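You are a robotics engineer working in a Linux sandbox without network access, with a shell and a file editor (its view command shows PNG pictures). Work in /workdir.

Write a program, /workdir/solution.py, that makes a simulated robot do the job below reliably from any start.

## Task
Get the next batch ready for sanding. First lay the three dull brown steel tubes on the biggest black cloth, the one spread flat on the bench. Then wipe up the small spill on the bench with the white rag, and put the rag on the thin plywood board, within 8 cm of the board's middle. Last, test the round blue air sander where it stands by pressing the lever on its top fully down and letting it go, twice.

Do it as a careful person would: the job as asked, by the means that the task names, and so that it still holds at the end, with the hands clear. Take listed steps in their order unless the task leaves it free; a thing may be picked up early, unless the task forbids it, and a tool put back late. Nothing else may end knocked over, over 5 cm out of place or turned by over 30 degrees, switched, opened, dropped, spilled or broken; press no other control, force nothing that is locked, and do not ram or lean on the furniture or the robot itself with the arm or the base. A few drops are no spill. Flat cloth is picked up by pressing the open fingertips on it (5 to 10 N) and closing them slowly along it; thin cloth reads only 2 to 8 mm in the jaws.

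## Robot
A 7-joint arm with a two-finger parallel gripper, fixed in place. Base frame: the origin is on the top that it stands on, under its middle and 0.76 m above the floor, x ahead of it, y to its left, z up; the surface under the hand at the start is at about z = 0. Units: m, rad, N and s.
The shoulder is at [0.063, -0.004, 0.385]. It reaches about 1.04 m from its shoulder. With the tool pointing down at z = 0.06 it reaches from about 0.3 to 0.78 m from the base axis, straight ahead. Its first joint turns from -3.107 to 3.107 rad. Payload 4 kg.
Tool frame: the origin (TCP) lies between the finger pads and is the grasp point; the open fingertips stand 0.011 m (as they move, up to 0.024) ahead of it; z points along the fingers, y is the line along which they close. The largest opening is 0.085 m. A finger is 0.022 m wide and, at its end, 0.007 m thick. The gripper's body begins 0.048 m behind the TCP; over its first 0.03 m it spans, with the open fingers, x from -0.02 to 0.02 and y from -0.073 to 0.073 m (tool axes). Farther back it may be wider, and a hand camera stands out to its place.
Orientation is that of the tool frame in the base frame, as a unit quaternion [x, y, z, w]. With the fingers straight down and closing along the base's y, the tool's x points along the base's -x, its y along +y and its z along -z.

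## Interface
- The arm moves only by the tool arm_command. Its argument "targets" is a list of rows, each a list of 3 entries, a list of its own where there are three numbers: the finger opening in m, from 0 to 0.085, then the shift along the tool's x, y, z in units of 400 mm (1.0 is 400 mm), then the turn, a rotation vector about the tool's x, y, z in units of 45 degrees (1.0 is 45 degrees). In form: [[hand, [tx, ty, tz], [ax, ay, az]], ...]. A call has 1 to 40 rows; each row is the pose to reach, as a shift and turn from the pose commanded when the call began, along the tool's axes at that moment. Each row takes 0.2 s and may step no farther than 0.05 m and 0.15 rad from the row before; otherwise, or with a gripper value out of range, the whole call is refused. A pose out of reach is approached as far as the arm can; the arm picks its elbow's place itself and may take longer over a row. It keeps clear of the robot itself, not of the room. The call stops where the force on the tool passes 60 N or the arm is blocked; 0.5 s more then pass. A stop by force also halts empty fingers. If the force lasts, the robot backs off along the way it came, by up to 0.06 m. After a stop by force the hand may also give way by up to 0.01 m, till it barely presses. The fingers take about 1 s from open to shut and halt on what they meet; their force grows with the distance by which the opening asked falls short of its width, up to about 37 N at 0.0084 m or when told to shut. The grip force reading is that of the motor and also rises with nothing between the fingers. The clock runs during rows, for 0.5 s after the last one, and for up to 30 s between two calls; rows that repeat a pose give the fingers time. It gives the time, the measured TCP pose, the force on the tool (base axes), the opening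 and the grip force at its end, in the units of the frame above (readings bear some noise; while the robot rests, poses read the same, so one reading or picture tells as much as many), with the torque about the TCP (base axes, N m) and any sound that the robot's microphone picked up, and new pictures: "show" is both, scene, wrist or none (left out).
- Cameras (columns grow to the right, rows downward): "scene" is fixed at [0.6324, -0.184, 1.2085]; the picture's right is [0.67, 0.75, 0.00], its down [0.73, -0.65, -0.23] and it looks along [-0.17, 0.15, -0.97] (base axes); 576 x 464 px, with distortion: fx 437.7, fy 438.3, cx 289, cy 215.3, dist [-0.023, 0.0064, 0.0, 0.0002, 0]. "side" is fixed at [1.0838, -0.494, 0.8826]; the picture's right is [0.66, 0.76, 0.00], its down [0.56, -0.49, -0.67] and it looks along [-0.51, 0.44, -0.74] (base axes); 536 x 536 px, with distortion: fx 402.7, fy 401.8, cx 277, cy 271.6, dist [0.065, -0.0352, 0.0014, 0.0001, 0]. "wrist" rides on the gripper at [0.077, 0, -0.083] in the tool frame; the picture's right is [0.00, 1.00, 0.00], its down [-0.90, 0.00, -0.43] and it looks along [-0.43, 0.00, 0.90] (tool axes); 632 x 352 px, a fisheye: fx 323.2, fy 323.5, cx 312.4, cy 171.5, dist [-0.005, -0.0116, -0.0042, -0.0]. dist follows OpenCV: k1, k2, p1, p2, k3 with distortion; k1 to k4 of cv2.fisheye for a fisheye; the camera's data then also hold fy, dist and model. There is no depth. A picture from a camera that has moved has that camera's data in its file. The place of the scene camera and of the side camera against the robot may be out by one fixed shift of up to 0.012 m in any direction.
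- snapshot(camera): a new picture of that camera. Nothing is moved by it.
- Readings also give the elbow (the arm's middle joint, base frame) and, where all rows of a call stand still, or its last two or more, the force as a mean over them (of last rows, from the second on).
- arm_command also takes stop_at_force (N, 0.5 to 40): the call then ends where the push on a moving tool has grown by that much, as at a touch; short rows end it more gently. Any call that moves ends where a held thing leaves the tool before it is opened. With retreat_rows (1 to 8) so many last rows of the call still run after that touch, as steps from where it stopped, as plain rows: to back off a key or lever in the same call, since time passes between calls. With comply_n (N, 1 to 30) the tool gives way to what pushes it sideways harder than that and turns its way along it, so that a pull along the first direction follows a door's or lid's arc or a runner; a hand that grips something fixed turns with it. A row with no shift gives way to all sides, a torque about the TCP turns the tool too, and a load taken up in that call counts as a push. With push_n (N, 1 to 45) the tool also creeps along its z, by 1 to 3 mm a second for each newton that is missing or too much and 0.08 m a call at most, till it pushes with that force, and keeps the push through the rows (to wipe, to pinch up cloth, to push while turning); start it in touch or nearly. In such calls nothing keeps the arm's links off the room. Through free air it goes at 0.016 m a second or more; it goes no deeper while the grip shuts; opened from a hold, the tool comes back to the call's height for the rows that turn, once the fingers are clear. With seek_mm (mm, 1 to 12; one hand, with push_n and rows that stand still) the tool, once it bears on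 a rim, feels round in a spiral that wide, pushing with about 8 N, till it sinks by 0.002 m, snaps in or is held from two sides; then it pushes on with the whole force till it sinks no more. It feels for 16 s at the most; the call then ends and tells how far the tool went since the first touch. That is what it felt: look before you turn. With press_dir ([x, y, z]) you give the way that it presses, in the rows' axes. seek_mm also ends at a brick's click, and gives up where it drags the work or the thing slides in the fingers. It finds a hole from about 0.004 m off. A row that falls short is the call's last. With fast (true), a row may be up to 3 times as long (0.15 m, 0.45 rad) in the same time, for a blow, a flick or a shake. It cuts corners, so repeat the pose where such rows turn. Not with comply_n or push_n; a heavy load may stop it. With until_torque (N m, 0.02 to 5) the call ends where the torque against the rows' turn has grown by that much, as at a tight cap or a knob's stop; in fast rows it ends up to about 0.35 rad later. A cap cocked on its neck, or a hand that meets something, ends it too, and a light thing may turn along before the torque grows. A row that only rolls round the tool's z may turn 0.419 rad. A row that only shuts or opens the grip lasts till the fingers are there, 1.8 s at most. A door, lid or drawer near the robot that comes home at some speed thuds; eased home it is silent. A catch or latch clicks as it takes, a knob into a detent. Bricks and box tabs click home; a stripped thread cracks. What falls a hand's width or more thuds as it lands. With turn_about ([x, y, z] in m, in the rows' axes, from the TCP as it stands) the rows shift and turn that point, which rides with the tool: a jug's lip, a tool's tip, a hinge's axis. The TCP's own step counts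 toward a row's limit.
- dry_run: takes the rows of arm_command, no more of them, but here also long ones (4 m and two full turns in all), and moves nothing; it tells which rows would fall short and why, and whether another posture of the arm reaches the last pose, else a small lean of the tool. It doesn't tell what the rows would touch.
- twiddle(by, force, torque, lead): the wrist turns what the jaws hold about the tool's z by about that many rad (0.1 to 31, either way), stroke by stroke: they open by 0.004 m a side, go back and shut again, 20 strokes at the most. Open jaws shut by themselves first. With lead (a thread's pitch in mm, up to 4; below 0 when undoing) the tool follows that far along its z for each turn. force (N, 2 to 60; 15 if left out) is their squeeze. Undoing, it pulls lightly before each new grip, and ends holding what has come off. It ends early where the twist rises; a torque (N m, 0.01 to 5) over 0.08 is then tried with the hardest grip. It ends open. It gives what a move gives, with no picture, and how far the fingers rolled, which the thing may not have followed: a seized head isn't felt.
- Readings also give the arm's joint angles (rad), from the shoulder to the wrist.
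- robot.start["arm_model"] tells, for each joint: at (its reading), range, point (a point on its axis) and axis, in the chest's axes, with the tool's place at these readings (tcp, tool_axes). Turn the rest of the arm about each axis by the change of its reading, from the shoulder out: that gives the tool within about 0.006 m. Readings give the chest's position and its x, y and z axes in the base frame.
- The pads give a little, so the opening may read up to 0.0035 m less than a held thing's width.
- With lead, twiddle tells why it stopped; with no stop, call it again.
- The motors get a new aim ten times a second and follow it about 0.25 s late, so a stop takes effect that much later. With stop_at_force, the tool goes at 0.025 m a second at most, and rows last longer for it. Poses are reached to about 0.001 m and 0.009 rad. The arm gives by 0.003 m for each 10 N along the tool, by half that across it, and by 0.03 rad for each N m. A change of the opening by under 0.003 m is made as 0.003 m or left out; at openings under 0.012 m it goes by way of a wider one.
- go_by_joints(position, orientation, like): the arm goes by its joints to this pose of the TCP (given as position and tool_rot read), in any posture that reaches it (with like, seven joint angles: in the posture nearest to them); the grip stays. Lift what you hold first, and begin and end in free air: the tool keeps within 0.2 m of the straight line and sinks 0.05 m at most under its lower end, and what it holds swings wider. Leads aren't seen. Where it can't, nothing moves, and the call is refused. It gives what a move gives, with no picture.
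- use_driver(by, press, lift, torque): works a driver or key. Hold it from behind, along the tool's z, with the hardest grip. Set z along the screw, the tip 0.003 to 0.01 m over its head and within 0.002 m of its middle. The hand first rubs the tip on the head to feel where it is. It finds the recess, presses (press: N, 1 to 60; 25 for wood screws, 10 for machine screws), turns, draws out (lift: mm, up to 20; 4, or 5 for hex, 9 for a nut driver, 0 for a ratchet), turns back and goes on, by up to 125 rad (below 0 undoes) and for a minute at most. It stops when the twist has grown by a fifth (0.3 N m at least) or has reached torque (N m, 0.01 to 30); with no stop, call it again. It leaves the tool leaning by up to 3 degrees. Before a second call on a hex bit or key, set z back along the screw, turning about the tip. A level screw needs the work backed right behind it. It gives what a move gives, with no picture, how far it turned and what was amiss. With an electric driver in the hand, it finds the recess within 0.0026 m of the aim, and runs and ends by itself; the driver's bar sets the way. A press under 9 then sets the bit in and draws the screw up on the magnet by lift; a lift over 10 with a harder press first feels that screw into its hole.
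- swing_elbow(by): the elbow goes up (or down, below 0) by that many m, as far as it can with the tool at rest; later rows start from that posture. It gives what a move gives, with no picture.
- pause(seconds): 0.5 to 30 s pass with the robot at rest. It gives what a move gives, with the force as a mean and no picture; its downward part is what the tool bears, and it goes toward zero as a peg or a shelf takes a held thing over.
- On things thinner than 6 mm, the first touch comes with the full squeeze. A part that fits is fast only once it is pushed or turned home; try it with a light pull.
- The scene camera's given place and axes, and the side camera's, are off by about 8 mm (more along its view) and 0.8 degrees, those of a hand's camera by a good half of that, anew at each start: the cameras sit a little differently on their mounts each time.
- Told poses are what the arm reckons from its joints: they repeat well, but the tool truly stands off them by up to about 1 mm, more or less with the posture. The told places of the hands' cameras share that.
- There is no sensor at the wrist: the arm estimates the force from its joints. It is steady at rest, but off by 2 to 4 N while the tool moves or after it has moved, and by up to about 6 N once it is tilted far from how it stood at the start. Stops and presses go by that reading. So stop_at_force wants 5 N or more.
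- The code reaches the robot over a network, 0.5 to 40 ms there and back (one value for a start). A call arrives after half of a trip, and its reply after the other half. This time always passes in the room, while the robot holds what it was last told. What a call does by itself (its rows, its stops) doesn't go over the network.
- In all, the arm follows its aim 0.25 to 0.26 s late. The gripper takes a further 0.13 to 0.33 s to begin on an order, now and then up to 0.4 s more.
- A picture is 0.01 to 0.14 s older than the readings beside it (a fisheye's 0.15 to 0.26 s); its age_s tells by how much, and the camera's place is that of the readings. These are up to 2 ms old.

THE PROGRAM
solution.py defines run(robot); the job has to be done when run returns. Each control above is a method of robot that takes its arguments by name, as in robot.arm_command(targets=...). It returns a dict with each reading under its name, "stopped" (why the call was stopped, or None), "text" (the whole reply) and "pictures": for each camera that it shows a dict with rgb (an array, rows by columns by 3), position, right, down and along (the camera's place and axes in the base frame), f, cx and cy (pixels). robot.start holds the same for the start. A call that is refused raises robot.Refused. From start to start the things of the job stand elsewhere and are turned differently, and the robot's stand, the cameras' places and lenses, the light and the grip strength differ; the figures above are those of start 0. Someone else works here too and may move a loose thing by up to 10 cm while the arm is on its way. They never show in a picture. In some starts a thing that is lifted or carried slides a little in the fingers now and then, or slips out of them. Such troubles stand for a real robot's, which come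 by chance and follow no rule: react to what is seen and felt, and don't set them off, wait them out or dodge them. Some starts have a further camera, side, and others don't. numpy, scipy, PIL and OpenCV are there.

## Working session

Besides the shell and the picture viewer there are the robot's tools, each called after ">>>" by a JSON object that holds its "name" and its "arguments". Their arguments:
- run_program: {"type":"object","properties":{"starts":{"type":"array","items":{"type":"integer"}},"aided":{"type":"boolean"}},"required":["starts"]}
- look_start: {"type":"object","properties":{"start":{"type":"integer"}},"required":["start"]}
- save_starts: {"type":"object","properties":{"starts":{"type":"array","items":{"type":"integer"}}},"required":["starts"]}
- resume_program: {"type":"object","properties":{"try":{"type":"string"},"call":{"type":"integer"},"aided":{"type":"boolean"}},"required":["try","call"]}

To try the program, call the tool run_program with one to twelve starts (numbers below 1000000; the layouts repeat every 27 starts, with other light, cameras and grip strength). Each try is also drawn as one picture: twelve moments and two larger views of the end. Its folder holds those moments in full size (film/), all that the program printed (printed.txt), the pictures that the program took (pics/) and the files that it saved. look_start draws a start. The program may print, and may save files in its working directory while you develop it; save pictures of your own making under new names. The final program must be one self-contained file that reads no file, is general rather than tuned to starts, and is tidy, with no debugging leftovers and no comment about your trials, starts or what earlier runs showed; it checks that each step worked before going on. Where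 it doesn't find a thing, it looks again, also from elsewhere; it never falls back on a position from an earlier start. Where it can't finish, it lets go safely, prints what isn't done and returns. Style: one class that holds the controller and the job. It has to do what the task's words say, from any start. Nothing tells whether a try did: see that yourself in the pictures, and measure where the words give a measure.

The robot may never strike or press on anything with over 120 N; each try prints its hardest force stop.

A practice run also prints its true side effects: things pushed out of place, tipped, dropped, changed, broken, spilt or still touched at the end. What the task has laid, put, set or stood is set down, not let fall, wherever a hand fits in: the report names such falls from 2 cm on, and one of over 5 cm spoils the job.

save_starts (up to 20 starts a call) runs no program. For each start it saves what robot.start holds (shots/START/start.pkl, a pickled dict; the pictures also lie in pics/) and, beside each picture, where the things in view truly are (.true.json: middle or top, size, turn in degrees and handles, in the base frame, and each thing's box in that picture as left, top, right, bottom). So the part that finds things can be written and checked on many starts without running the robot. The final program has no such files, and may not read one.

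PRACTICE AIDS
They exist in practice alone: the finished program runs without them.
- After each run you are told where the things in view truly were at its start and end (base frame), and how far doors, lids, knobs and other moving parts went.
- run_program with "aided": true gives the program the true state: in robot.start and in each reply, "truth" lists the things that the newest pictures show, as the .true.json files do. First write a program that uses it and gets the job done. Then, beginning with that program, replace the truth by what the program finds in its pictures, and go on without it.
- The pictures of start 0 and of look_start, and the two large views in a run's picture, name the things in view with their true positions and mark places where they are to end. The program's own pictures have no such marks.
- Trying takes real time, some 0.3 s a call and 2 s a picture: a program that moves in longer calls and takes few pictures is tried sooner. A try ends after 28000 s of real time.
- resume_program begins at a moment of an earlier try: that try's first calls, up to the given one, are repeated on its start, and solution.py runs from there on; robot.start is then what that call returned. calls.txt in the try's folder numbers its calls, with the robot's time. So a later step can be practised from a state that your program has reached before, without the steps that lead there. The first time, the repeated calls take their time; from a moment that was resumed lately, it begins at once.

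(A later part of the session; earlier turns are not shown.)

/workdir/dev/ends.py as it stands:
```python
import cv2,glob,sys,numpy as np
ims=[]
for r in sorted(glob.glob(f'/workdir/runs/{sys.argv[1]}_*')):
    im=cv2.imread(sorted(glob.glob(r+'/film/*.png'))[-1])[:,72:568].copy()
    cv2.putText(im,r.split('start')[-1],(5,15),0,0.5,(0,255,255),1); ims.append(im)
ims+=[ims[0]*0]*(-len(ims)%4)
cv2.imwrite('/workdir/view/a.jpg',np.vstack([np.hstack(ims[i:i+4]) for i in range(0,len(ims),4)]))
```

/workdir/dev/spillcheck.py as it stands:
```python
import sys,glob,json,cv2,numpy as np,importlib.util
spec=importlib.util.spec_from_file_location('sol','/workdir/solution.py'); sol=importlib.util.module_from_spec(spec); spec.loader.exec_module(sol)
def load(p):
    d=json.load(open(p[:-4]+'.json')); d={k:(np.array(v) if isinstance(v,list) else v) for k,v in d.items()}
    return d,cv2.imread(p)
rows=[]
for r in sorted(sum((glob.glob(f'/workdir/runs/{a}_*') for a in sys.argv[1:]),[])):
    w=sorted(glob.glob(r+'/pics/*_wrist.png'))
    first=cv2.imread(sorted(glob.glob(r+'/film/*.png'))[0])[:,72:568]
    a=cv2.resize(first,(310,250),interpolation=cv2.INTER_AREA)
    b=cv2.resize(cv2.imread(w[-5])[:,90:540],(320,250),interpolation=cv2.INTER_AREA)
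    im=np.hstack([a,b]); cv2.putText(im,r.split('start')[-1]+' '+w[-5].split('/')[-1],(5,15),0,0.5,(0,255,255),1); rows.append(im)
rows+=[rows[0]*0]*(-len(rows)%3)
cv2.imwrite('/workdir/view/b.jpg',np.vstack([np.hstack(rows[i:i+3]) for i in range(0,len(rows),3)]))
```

>>> {"name": "run_program", "arguments": {"starts": [675588,910742,358677]}}

```text
start 675588: the program ran to its end; ended at 227 s after 135 calls; force stops 0; side effects: none; picture: runs/022_start675588/film.png
truly, at the start (base frame, m): dull steel tube middle [0.161, 0.263, 0.006], turned -7.0 degrees; black work cloth middle [0.267, -0.363, 0.001], its own corners [[0.36, -0.77, 0.001], [0.623, -0.431, 0.001], [0.125, -0.04, 0.001], [-0.123, -0.299, 0.001]], 100% lying open; dull steel tube middle [0.417, -0.035, 0.006], turned 135.0 degrees; dull steel tube middle [0.427, 0.021, 0.006], turned -44.0 degrees; white rag middle [0.5, -0.309, 0.011], its own corners [[0.611, -0.421, 0.002], [0.596, -0.323, 0.001], [0.435, -0.129, 0.001], [0.386, -0.342, 0.001]], 90% lying open; plywood offcut middle [0.526, 0.102, 0.005], turned 45.0 degrees; sander lever middle [0.842, -0.105, 0.107], turned to -11.0 degrees (shut -11.0, open 1.0)
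truly, at the end (base frame, m): dull steel tube middle [0.241, -0.285, 0.007], turned -40.0 degrees; black work cloth middle [0.268, -0.363, 0.001], its own corners [[0.36, -0.77, 0.001], [0.623, -0.431, 0.001], [0.125, -0.04, 0.001], [-0.122, -0.299, 0.001]], 100% lying open; dull steel tube middle [0.191, -0.379, 0.007], turned 140.0 degrees; dull steel tube middle [0.215, -0.331, 0.007], turned -40.0 degrees; white rag middle [0.537, 0.107, 0.021], its own corners [[0.589, 0.045, 0.013], [0.583, 0.129, 0.015], [0.601, 0.207, 0.0], [0.447, 0.109, 0.01]], 56% lying open; plywood offcut middle [0.526, 0.102, 0.005], turned 45.0 degrees; sander lever middle [0.847, -0.105, 0.107], turned to -11.0 degrees (shut -11.0, open 1.0); sanding block middle [0.701, -0.006, 0.015], turned 124.0 degrees; air sander middle [0.857, -0.097, 0.058], turned 43.0 degrees; sander pad middle [0.839, -0.113, 0.008], turned to 2.7 degrees (shut 0.0, open 360.0); used P240 sanding disc middle [0.839, -0.113, 0.0], turned 46.0 degrees; blow gun trigger middle [0.917, 0.096, 0.011], turned to -0.0 degrees (shut 0.0, open 15.0)
truly, parts that move: sander lever turns from -11 (shut) to 1 (open) degrees: -11 at the start, -11 to 1 on the way, -11 at the end; sander pad turns from 0 (shut) to 360 (open) degrees: -0 at the start, -2.4 to 2.9 on the way, 2.7 at the end; pressure knob turns from 0 (shut) to 270 (open) degrees: 210 at the start, 210 to 210 on the way, 210 at the end; blow gun trigger turns from 0 (shut) to 15 (open) degrees: -0 at the start, -0 to -0 on the way, -0 at the end
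The job is done.

start 910742: the program ran to its end; ended at 220 s after 130 calls; force stops 0; side effects: none; picture: runs/022_start910742/film.png
truly, at the start (base frame, m): dull steel tube middle [0.881, 0.163, 0.006], turned -150.0 degrees; black work cloth middle [0.504, 0.367, 0.001], its own corners [[0.151, 0.59, 0.001], [0.205, 0.164, 0.001], [0.833, 0.24, 0.001], [0.825, 0.598, 0.001]], 100% lying open; dull steel tube middle [0.63, 0.03, 0.006], turned 0.0 degrees; dull steel tube middle [0.687, -0.02, 0.006], turned 0.0 degrees; white rag middle [0.378, 0.165, 0.011], its own corners [[0.221, 0.166, 0.002], [0.3, 0.107, 0.001], [0.552, 0.084, 0.001], [0.435, 0.269, 0.001]], 90% lying open; plywood offcut middle [0.65, -0.2, 0.005], turned 0.0 degrees; sander lever middle [0.28, -0.221, 0.107], turned to -11.0 degrees (shut -11.0, open 1.0); pressure knob middle [0.636, -0.573, 0.218], turned to 210.0 degrees (shut 0.0, open 270.0); sanding block middle [0.45, -0.19, 0.015], turned -10.0 degrees; blow gun middle [0.4, -0.396, 0.011], turned -90.0 degrees; black air hose middle [0.528, -0.484, 0.011]; blow gun trigger middle [0.37, -0.416, 0.011], turned to -0.0 degrees (shut 0.0, open 15.0); air sander middle [0.28, -0.234, 0.058], turned -90.0 degrees; tube stand middle [0.81, -0.365, 0.038], turned -90.0 degrees; sander pad middle [0.28, -0.21, 0.008], turned to -0.0 degrees (shut 0.0, open 360.0); used P240 sanding disc middle [0.28, -0.21, 0.0], turned -90.0 degrees
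truly, at the end (base frame, m): dull steel tube middle [0.658, 0.439, 0.007], turned 170.0 degrees; black work cloth middle [0.504, 0.367, 0.001], its own corners [[0.151, 0.59, 0.001], [0.205, 0.164, 0.001], [0.833, 0.24, 0.001], [0.825, 0.598, 0.001]], 100% lying open; dull steel tube middle [0.598, 0.391, 0.007], turned -9.0 degrees; dull steel tube middle [0.576, 0.343, 0.007], turned -10.0 degrees; white rag middle [0.645, -0.224, 0.023], its own corners [[0.651, -0.199, 0.01], [0.592, -0.205, 0.016], [0.553, -0.213, 0.0], [0.731, -0.278, 0.009]], 47% lying open; plywood offcut middle [0.65, -0.2, 0.005], turned 0.0 degrees; sander lever middle [0.281, -0.222, 0.107], turned to -11.0 degrees (shut -11.0, open 1.0); air sander middle [0.28, -0.235, 0.058], turned -91.0 degrees; sander pad middle [0.281, -0.211, 0.008], turned to 1.0 degrees (shut 0.0, open 360.0); used P240 sanding disc middle [0.281, -0.211, 0.0], turned -90.0 degrees; sanding block middle [0.45, -0.196, 0.015], turned -11.0 degrees; blow gun trigger middle [0.37, -0.416, 0.011], turned to -0.0 degrees (shut 0.0, open 15.0); blow gun middle [0.4, -0.396, 0.011], turned -90.0 degrees; black air hose middle [0.528, -0.484, 0.011]; pressure knob middle [0.636, -0.573, 0.218], turned to 210.0 degrees (shut 0.0, open 270.0)
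truly, parts that move: sander lever turns from -11 (shut) to 1 (open) degrees: -11 at the start, -11 to 1 on the way, -11 at the end; pressure knob turns from 0 (shut) to 270 (open) degrees: 210 at the start, 210 to 210 on the way, 210 at the end; blow gun trigger turns from 0 (shut) to 15 (open) degrees: -0 at the start, -0 to -0 on the way, -0 at the end; sander pad turns from 0 (shut) to 360 (open) degrees: -0 at the start, -0 to 6.4 on the way, 1 at the end; red air valve turns from 90 (shut) to 0 (open) degrees: 0 at the start, 0 to 0 on the way, 0 at the end
The job is done.

start 358677: the program ran to its end; ended at 261 s after 156 calls; force stops 0; side effects: none; picture: runs/022_start358677/film.png
truly, at the start (base frame, m): dull steel tube middle [0.948, 0.198, 0.006], turned -77.0 degrees; black work cloth middle [0.404, 0.318, 0.001], its own corners [[0.051, 0.54, 0.001], [0.105, 0.115, 0.001], [0.733, 0.19, 0.001], [0.725, 0.548, 0.001]], 100% lying open; dull steel tube middle [0.53, -0.02, 0.006], turned 0.0 degrees; dull steel tube middle [0.587, -0.07, 0.006], turned 0.0 degrees; white rag middle [0.278, 0.115, 0.011], its own corners [[0.121, 0.116, 0.002], [0.2, 0.057, 0.001], [0.452, 0.034, 0.001], [0.335, 0.219, 0.001]], 90% lying open; plywood offcut middle [0.55, -0.25, 0.005], turned 0.0 degrees; sander lever middle [0.18, -0.271, 0.107], turned to -11.0 degrees (shut -11.0, open 1.0); sanding block middle [0.35, -0.24, 0.015], turned -10.0 degrees; tube stand middle [0.71, -0.415, 0.038], turned -90.0 degrees; air sander middle [0.18, -0.284, 0.058], turned -90.0 degrees; sander pad middle [0.18, -0.26, 0.008], turned to -0.0 degrees (shut 0.0, open 360.0)
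truly, at the end (base frame, m): dull steel tube middle [0.471, 0.393, 0.007], turned 170.0 degrees; black work cloth middle [0.404, 0.318, 0.001], its own corners [[0.051, 0.54, 0.001], [0.107, 0.114, 0.001], [0.733, 0.19, 0.001], [0.725, 0.548, 0.001]], 100% lying open; dull steel tube middle [0.48, 0.332, 0.007], turned -10.0 degrees; dull steel tube middle [0.48, 0.283, 0.007], turned -10.0 degrees; white rag middle [0.548, -0.282, 0.021], its own corners [[0.554, -0.225, 0.014], [0.507, -0.304, 0.01], [0.417, -0.335, 0.001], [0.63, -0.321, 0.009]], 53% lying open; plywood offcut middle [0.55, -0.25, 0.005], turned 0.0 degrees; sander lever middle [0.181, -0.273, 0.107], turned to -11.0 degrees (shut -11.0, open 1.0); air sander middle [0.18, -0.286, 0.058], turned -92.0 degrees; sander pad middle [0.181, -0.262, 0.008], turned to 1.9 degrees (shut 0.0, open 360.0); used P240 sanding disc middle [0.181, -0.262, 0.0], turned -90.0 degrees; blow gun trigger middle [0.27, -0.466, 0.011], turned to -0.0 degrees (shut 0.0, open 15.0); blow gun middle [0.3, -0.446, 0.011], turned -90.0 degrees; sanding block middle [0.35, -0.24, 0.015], turned -10.0 degrees; black air hose middle [0.428, -0.534, 0.011]; red air valve middle [0.506, -0.67, 0.309], turned to 0.0 degrees (shut 90.0, open 0.0); pressure knob middle [0.536, -0.623, 0.218], turned to 210.0 degrees (shut 0.0, open 270.0)
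truly, parts that move: sander lever turns from -11 (shut) to 1 (open) degrees: -11 at the start, -11 to 1 on the way, -11 at the end; sander pad turns from 0 (shut) to 360 (open) degrees: -0 at the start, -0 to 6.6 on the way, 1.9 at the end; red air valve turns from 90 (shut) to 0 (open) degrees: 0 at the start, 0 to 0 on the way, 0 at the end; pressure knob turns from 0 (shut) to 270 (open) degrees: 210 at the start, 210 to 210 on the way, 210 at the end; blow gun trigger turns from 0 (shut) to 15 (open) degrees: -0 at the start, -0 to -0 on the way, -0 at the end
The job is done.
```

```bash
cd /workdir/dev && python3 ends.py 021 && python3 spillcheck.py 021
```

```text
(no output)
```

View /workdir/view/a.jpg

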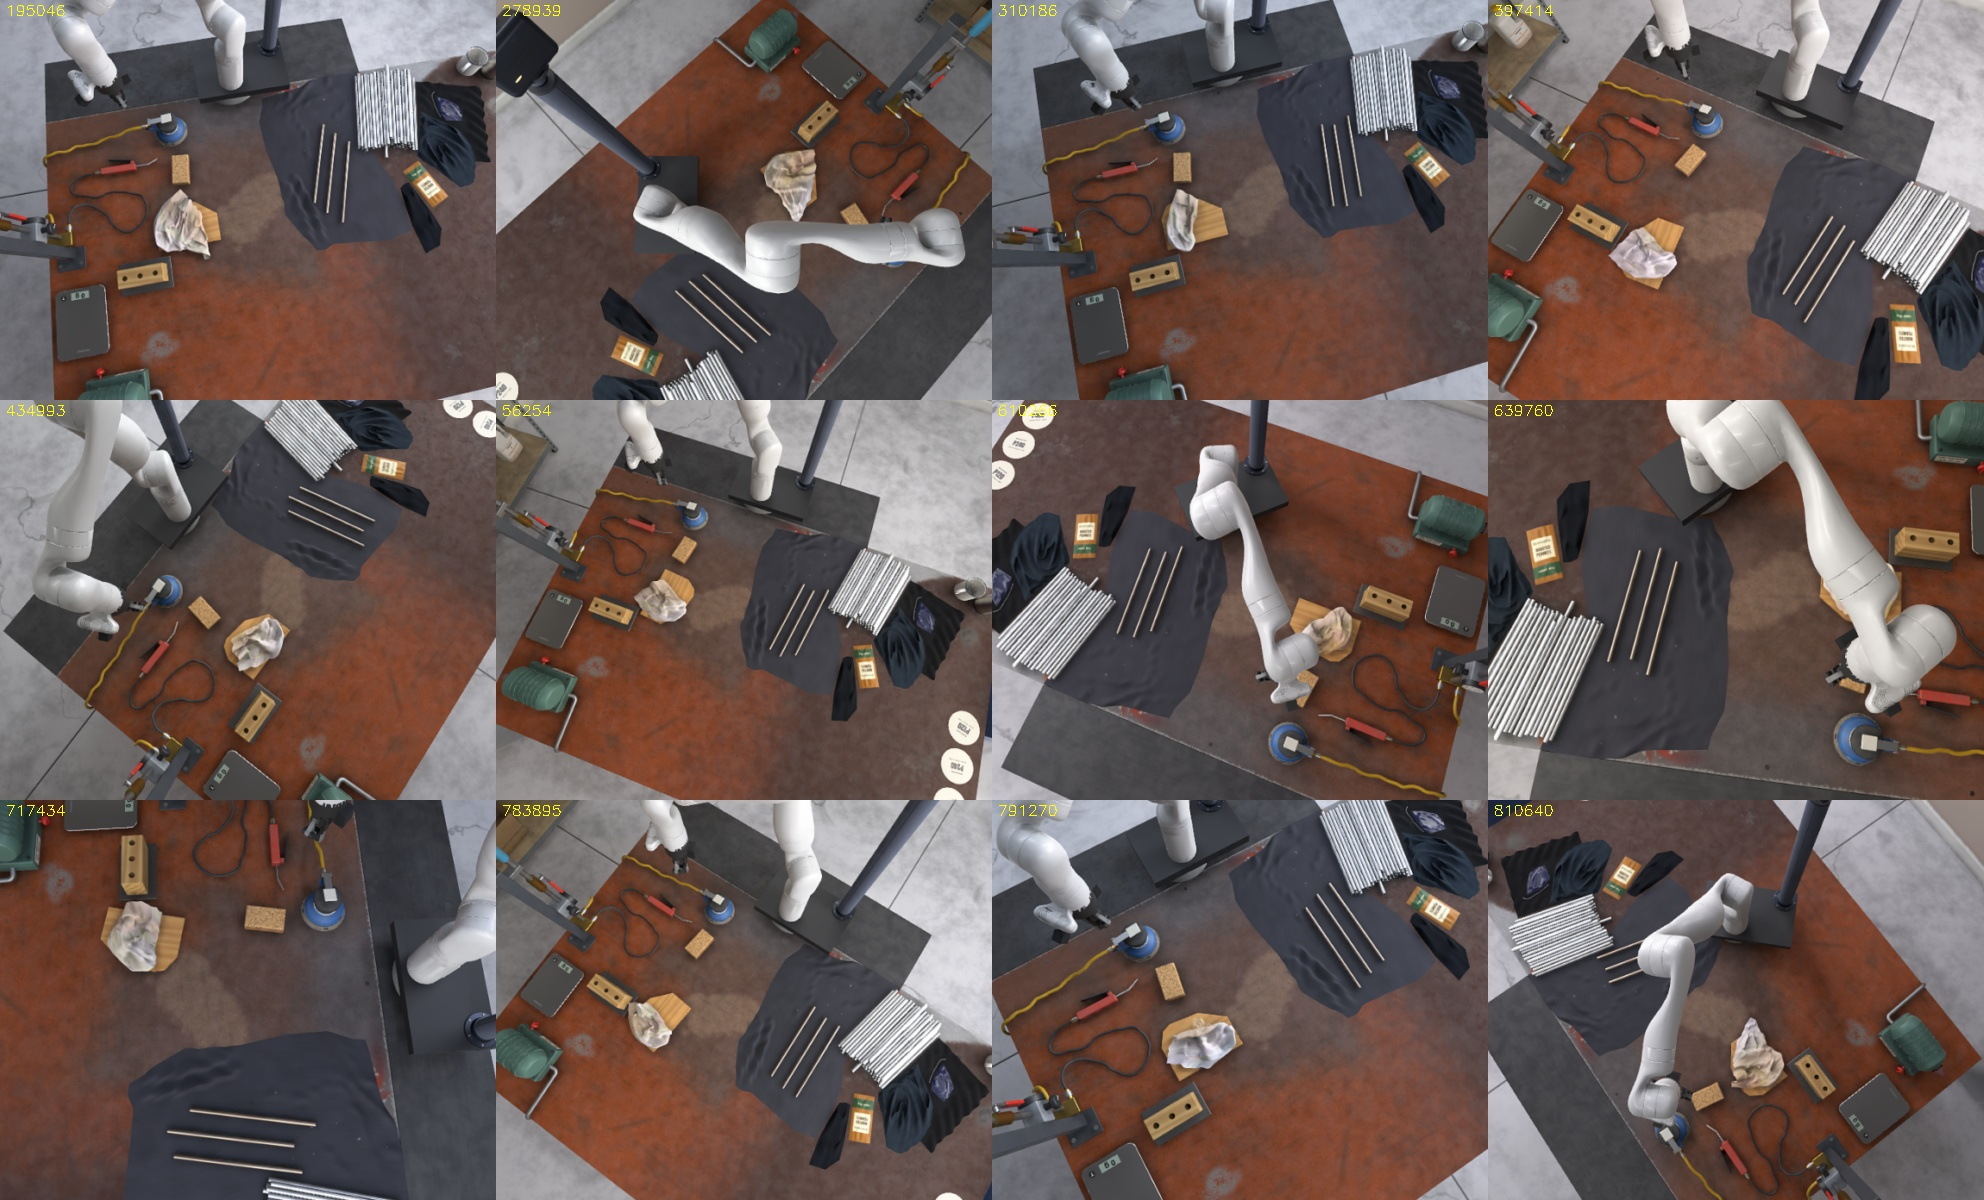

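```bash
cd /workdir/dev && python3 spillcheck.py 021 022 && cp ../view/a.jpg ../view/e21.jpg && python3 ends.py 022 && cp ../view/a.jpg ../view/e22.jpg && cp ../view/e21.jpg ../view/a.jpg; cd ..; md5sum solution.py runs/02[012]_*/solution.py | cut -c1-32 | sort | uniq -c; for r in runs/02[012]_*; do echo -n "$(basename $r) side=$(ls $r/pics | grep -c 000_side.png) : "; tac $r/calls.txt | sed '/snapshot/q' | tac | awk 'NR>1{printf "%.1f ", $2-p} {p=$2}'; echo; done
```

```text
     28 b355524116b087b6ecfcadf6f870f693
020_start182311 side=1 : 1.1 1.9 0.9 0.9 0.9 0.9 2.3 0.9 1.9 0.9 0.9 0.9 0.9 2.3 2.5 
020_start199946 side=1 : 1.4 1.9 0.9 0.9 0.9 1.0 2.3 0.9 1.9 0.9 1.0 0.9 0.9 2.3 2.5 
020_start261852 side=1 : 1.3 1.9 0.9 0.9 0.9 0.9 2.3 0.9 1.9 0.9 0.9 0.9 0.9 2.3 1.7 
020_start344654 side=1 : 1.1 2.0 0.9 0.9 0.9 1.0 2.3 0.9 1.9 1.0 0.9 0.9 0.9 2.4 1.7 
020_start422591 side=1 : 1.1 1.9 1.0 0.9 0.9 0.9 2.3 0.9 1.9 0.9 0.9 0.9 0.9 0.9 2.3 1.9 
020_start452130 side=1 : 1.3 2.0 0.9 0.9 1.0 0.9 0.9 2.4 0.9 1.9 0.9 1.0 0.9 1.0 0.9 2.3 1.8 
020_start490417 side=1 : 1.4 2.2 0.9 0.9 0.9 1.0 0.9 0.9 2.3 0.9 2.0 0.9 0.9 0.9 0.9 0.9 2.4 1.5 
020_start54101 side=1 : 1.4 1.9 0.9 0.9 0.9 0.9 2.3 0.9 1.9 0.9 0.9 0.9 0.9 2.3 1.5 
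020_start587976 side=1 : 1.2 1.9 0.9 0.9 1.0 0.9 0.9 2.3 0.9 2.0 0.9 0.9 1.0 0.9 0.9 2.3 1.7 
020_start766992 side=1 : 1.2 1.9 0.9 0.9 0.9 0.9 2.3 1.0 1.9 0.9 0.9 0.9 0.9 2.3 1.7 
020_start886086 side=1 : 1.2 1.9 0.9 0.9 0.9 0.9 2.3 0.9 2.0 0.9 0.9 0.9 0.9 2.3 1.7 
020_start953415 side=1 : 1.3 1.9 0.9 1.0 0.9 0.9 0.9 2.3 0.9 1.9 0.9 1.0 0.9 0.9 2.3 1.7 
021_start195046 side=1 : 1.2 1.9 0.9 0.9 0.9 0.9 2.3 0.9 1.9 0.9 0.9 0.9 0.9 2.3 1.7 
021_start278939 side=1 : 1.2 1.9 0.9 0.9 0.9 1.0 0.9 2.3 0.9 1.9 0.9 1.0 0.9 0.9 0.9 2.3 1.9 
021_start310186 side=1 : 1.4 1.9 0.9 0.9 0.9 0.9 2.4 0.9 1.9 0.9 0.9 0.9 1.0 2.3 1.5 
021_start397414 side=1 : 1.4 1.9 0.9 0.9 0.9 0.9 0.9 2.3 0.9 1.9 0.9 0.9 0.9 0.9 1.0 2.3 1.5 
021_start434993 side=1 : 1.2 1.9 0.9 0.9 1.0 0.9 2.3 1.0 1.9 0.9 0.9 1.0 0.9 2.3 1.8 
021_start56254 side=1 : 1.2 1.9 0.9 1.0 0.9 0.9 2.3 1.0 1.9 0.9 1.0 0.9 0.9 2.3 1.6 
021_start610266 side=1 : 1.2 2.0 0.9 0.9 1.0 0.9 0.9 0.9 1.0 2.5 0.9 2.0 0.9 0.9 0.9 0.9 1.0 0.9 0.9 2.6 1.9 
021_start639760 side=1 : 1.1 1.9 1.0 0.9 0.9 0.9 0.9 2.4 0.9 1.9 0.9 0.9 1.0 0.9 0.9 2.3 2.0 
021_start717434 side=1 : 1.3 1.9 0.9 0.9 0.9 0.9 2.3 0.9 1.9 0.9 0.9 1.0 0.9 2.2 1.6 
021_start783895 side=1 : 1.3 1.9 0.9 0.9 1.0 2.2 0.9 2.0 0.9 0.9 0.9 2.3 1.7 
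021_start791270 side=1 : 1.3 1.9 0.9 0.9 0.9 0.9 2.4 0.9 1.9 0.9 0.9 0.9 0.9 2.3 1.5 
021_start810640 side=1 : 1.1 2.2 0.9 0.9 1.0 0.9 0.9 2.4 0.9 1.9 1.0 0.9 0.9 1.0 1.0 2.3 2.0 
022_start358677 side=1 : 1.1 2.0 0.9 0.9 0.9 0.9 2.3 0.9 1.9 0.9 1.0 0.9 0.9 2.3 1.7 
022_start675588 side=1 : 1.1 1.9 1.0 0.9 0.9 0.9 0.9 1.0 1.0 2.5 0.9 1.9 1.0 0.9 0.9 0.9 0.9 1.0 2.5 1.9 
022_start910742 side=1 : 1.2 1.9 0.9 0.9 1.0 0.9 2.4 0.9 1.9 1.0 0.9 0.9 1.0 2.3 1.5 
```

View /workdir/view/b.jpg

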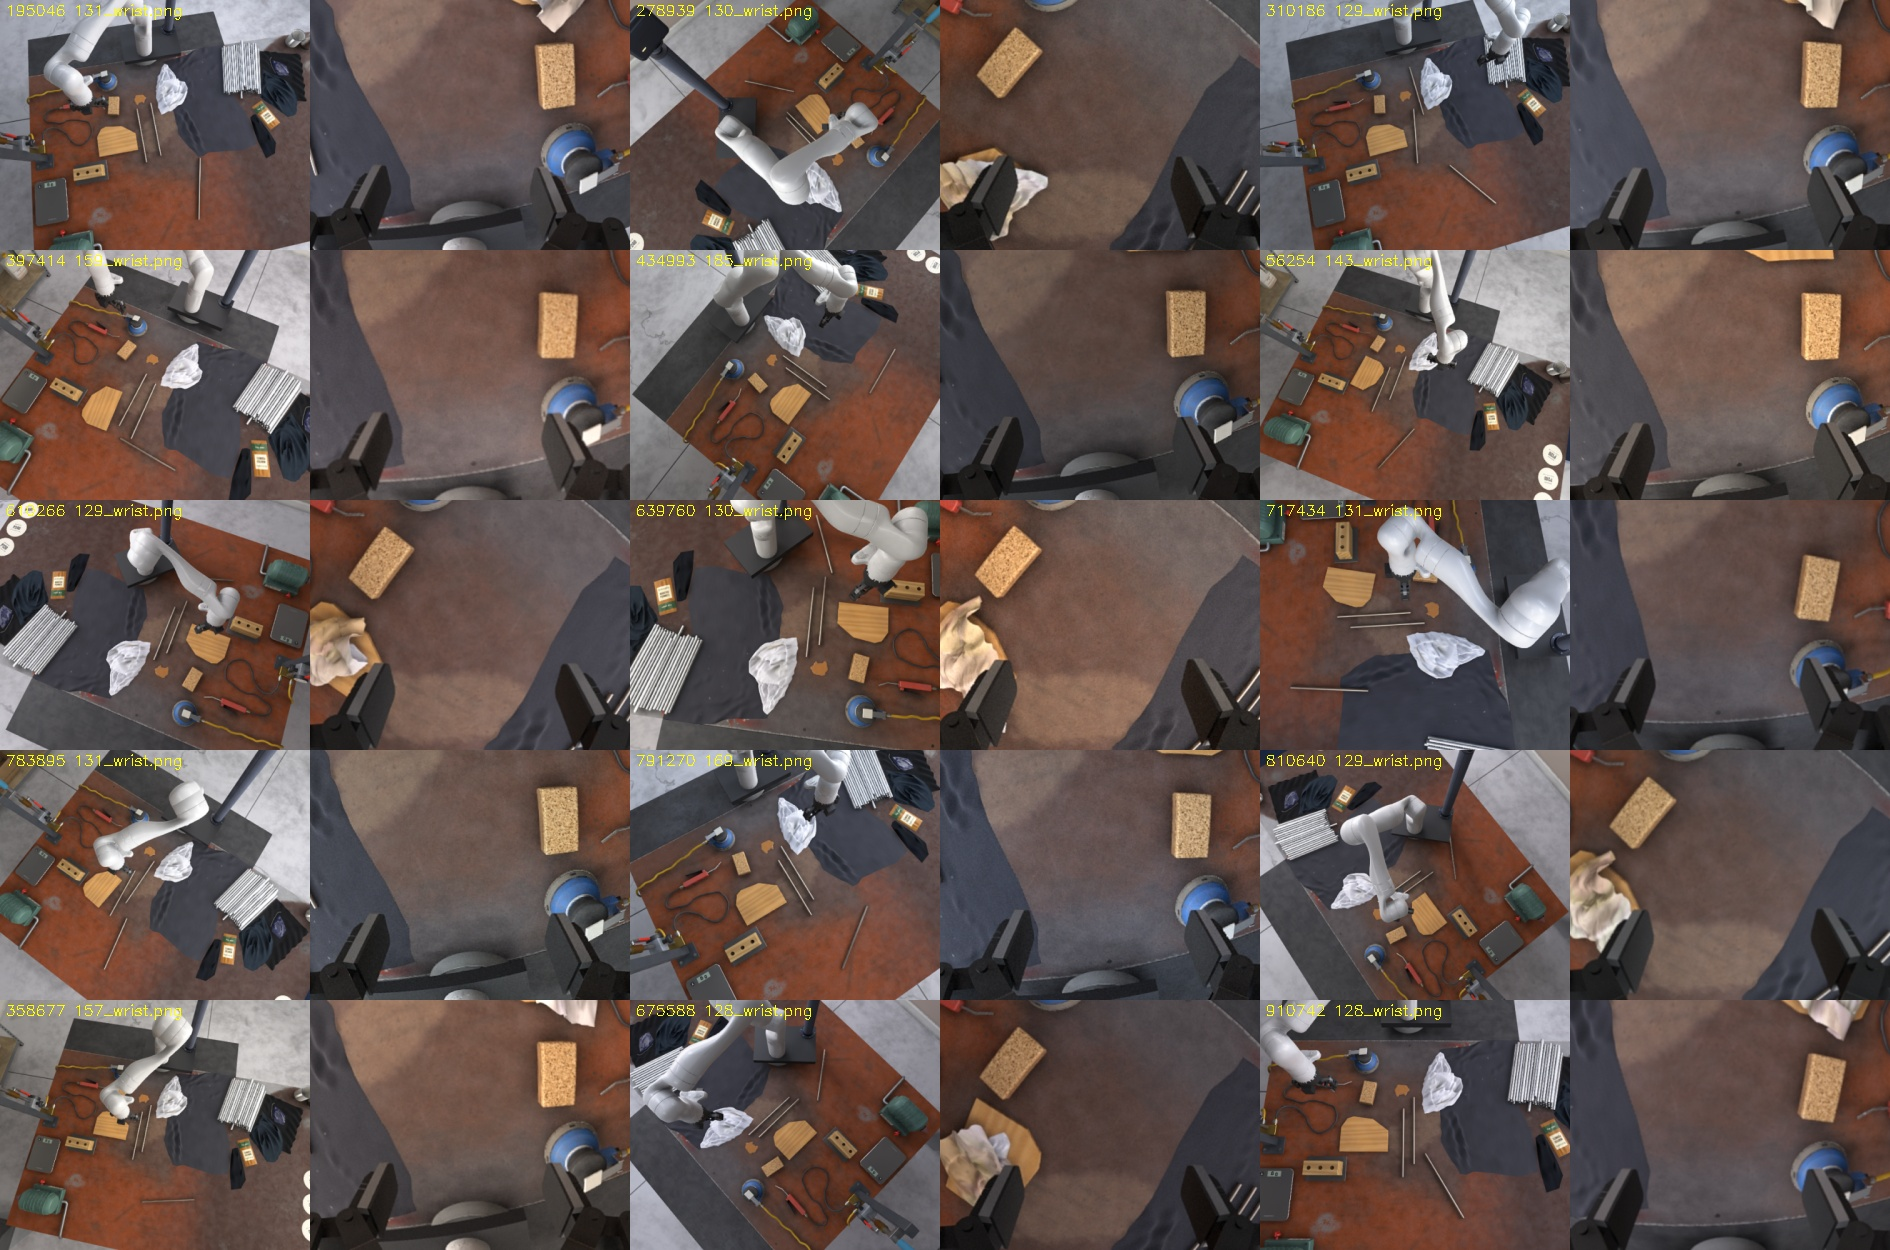

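View /workdir/view/e22.jpg

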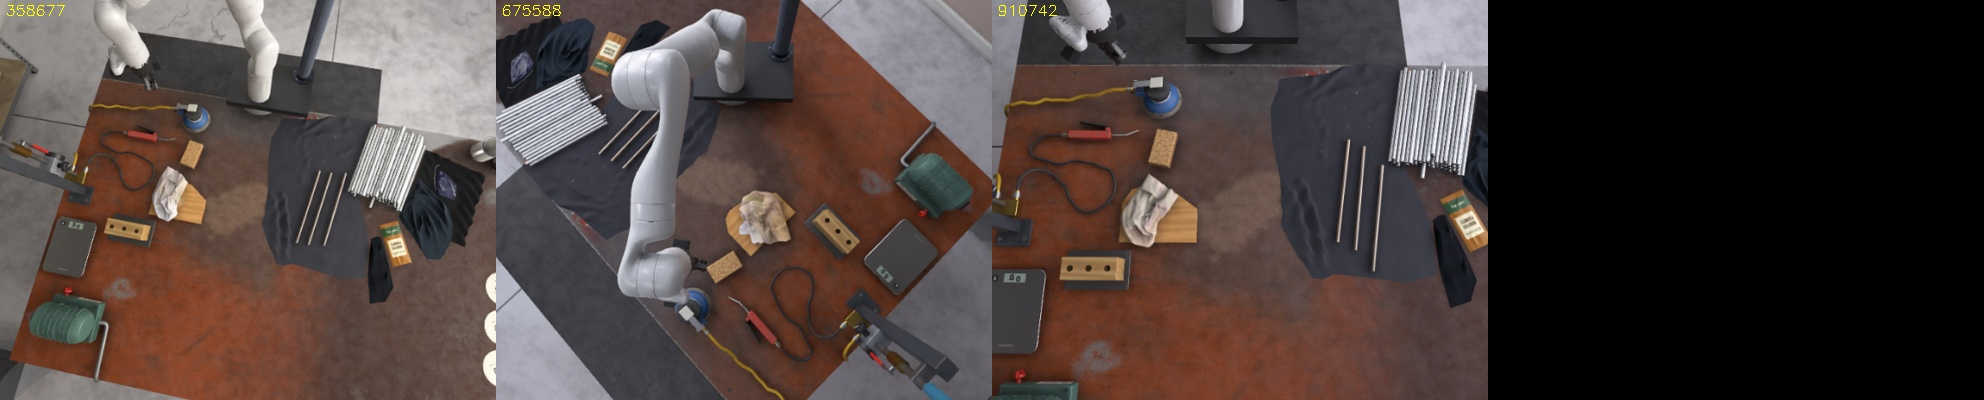

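View /workdir/runs/021_start434993/film.png

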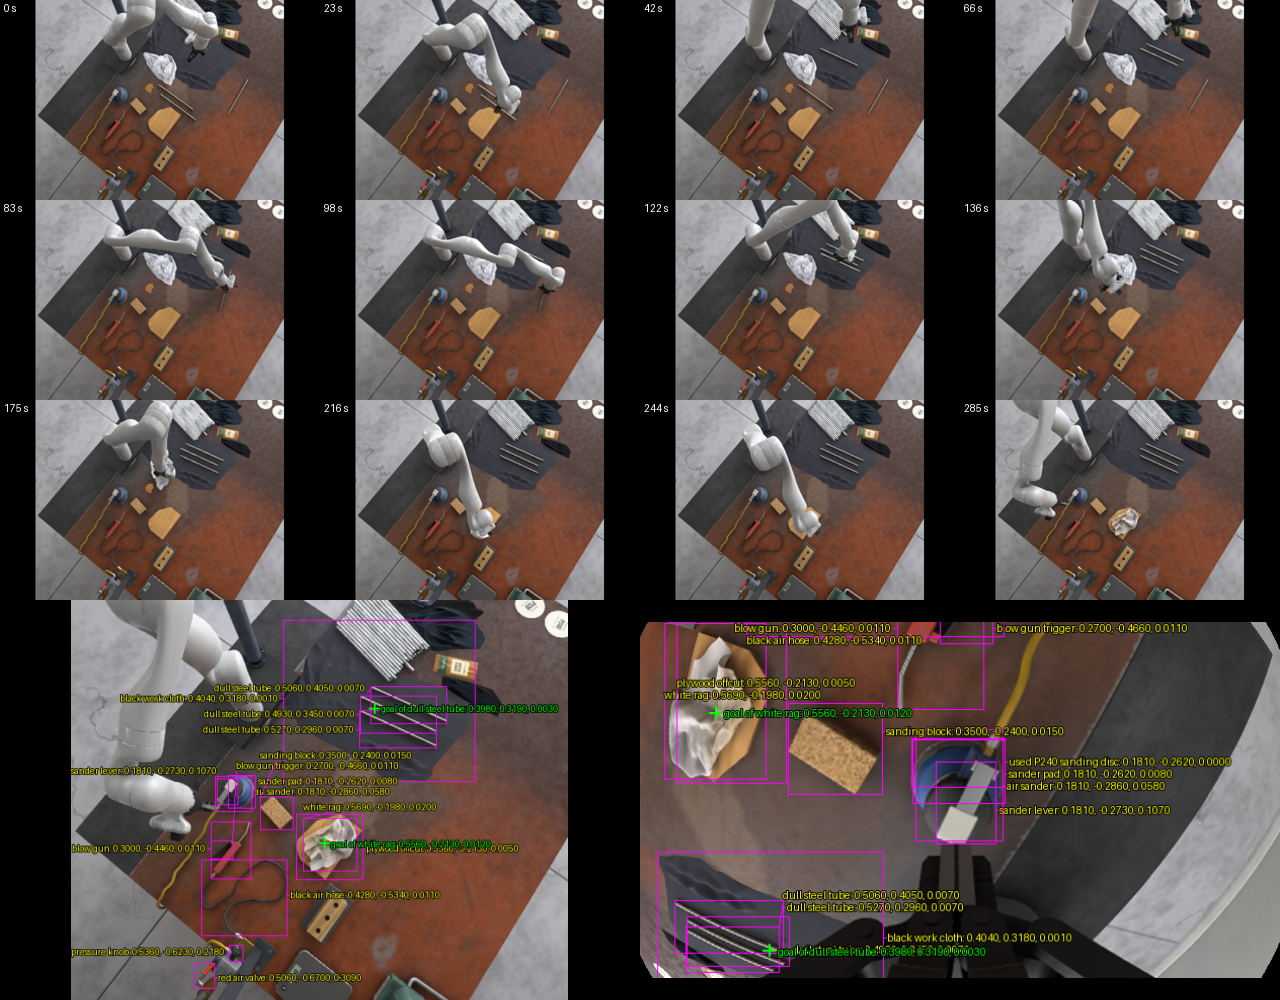

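```bash
cd /workdir && cmp solution.py runs/022_start358677/solution.py && echo "same file as tried"; grep -nE "open\(|pickle|truth|imwrite|imread|np\.load|np\.save" solution.py || echo "no file access, no aids"; grep -c "^class " solution.py; cat runs/02[012]_*/printed.txt | sort | uniq -c
```

```text
same file as tried
no file access, no aids
1
     27 The job is done.
```

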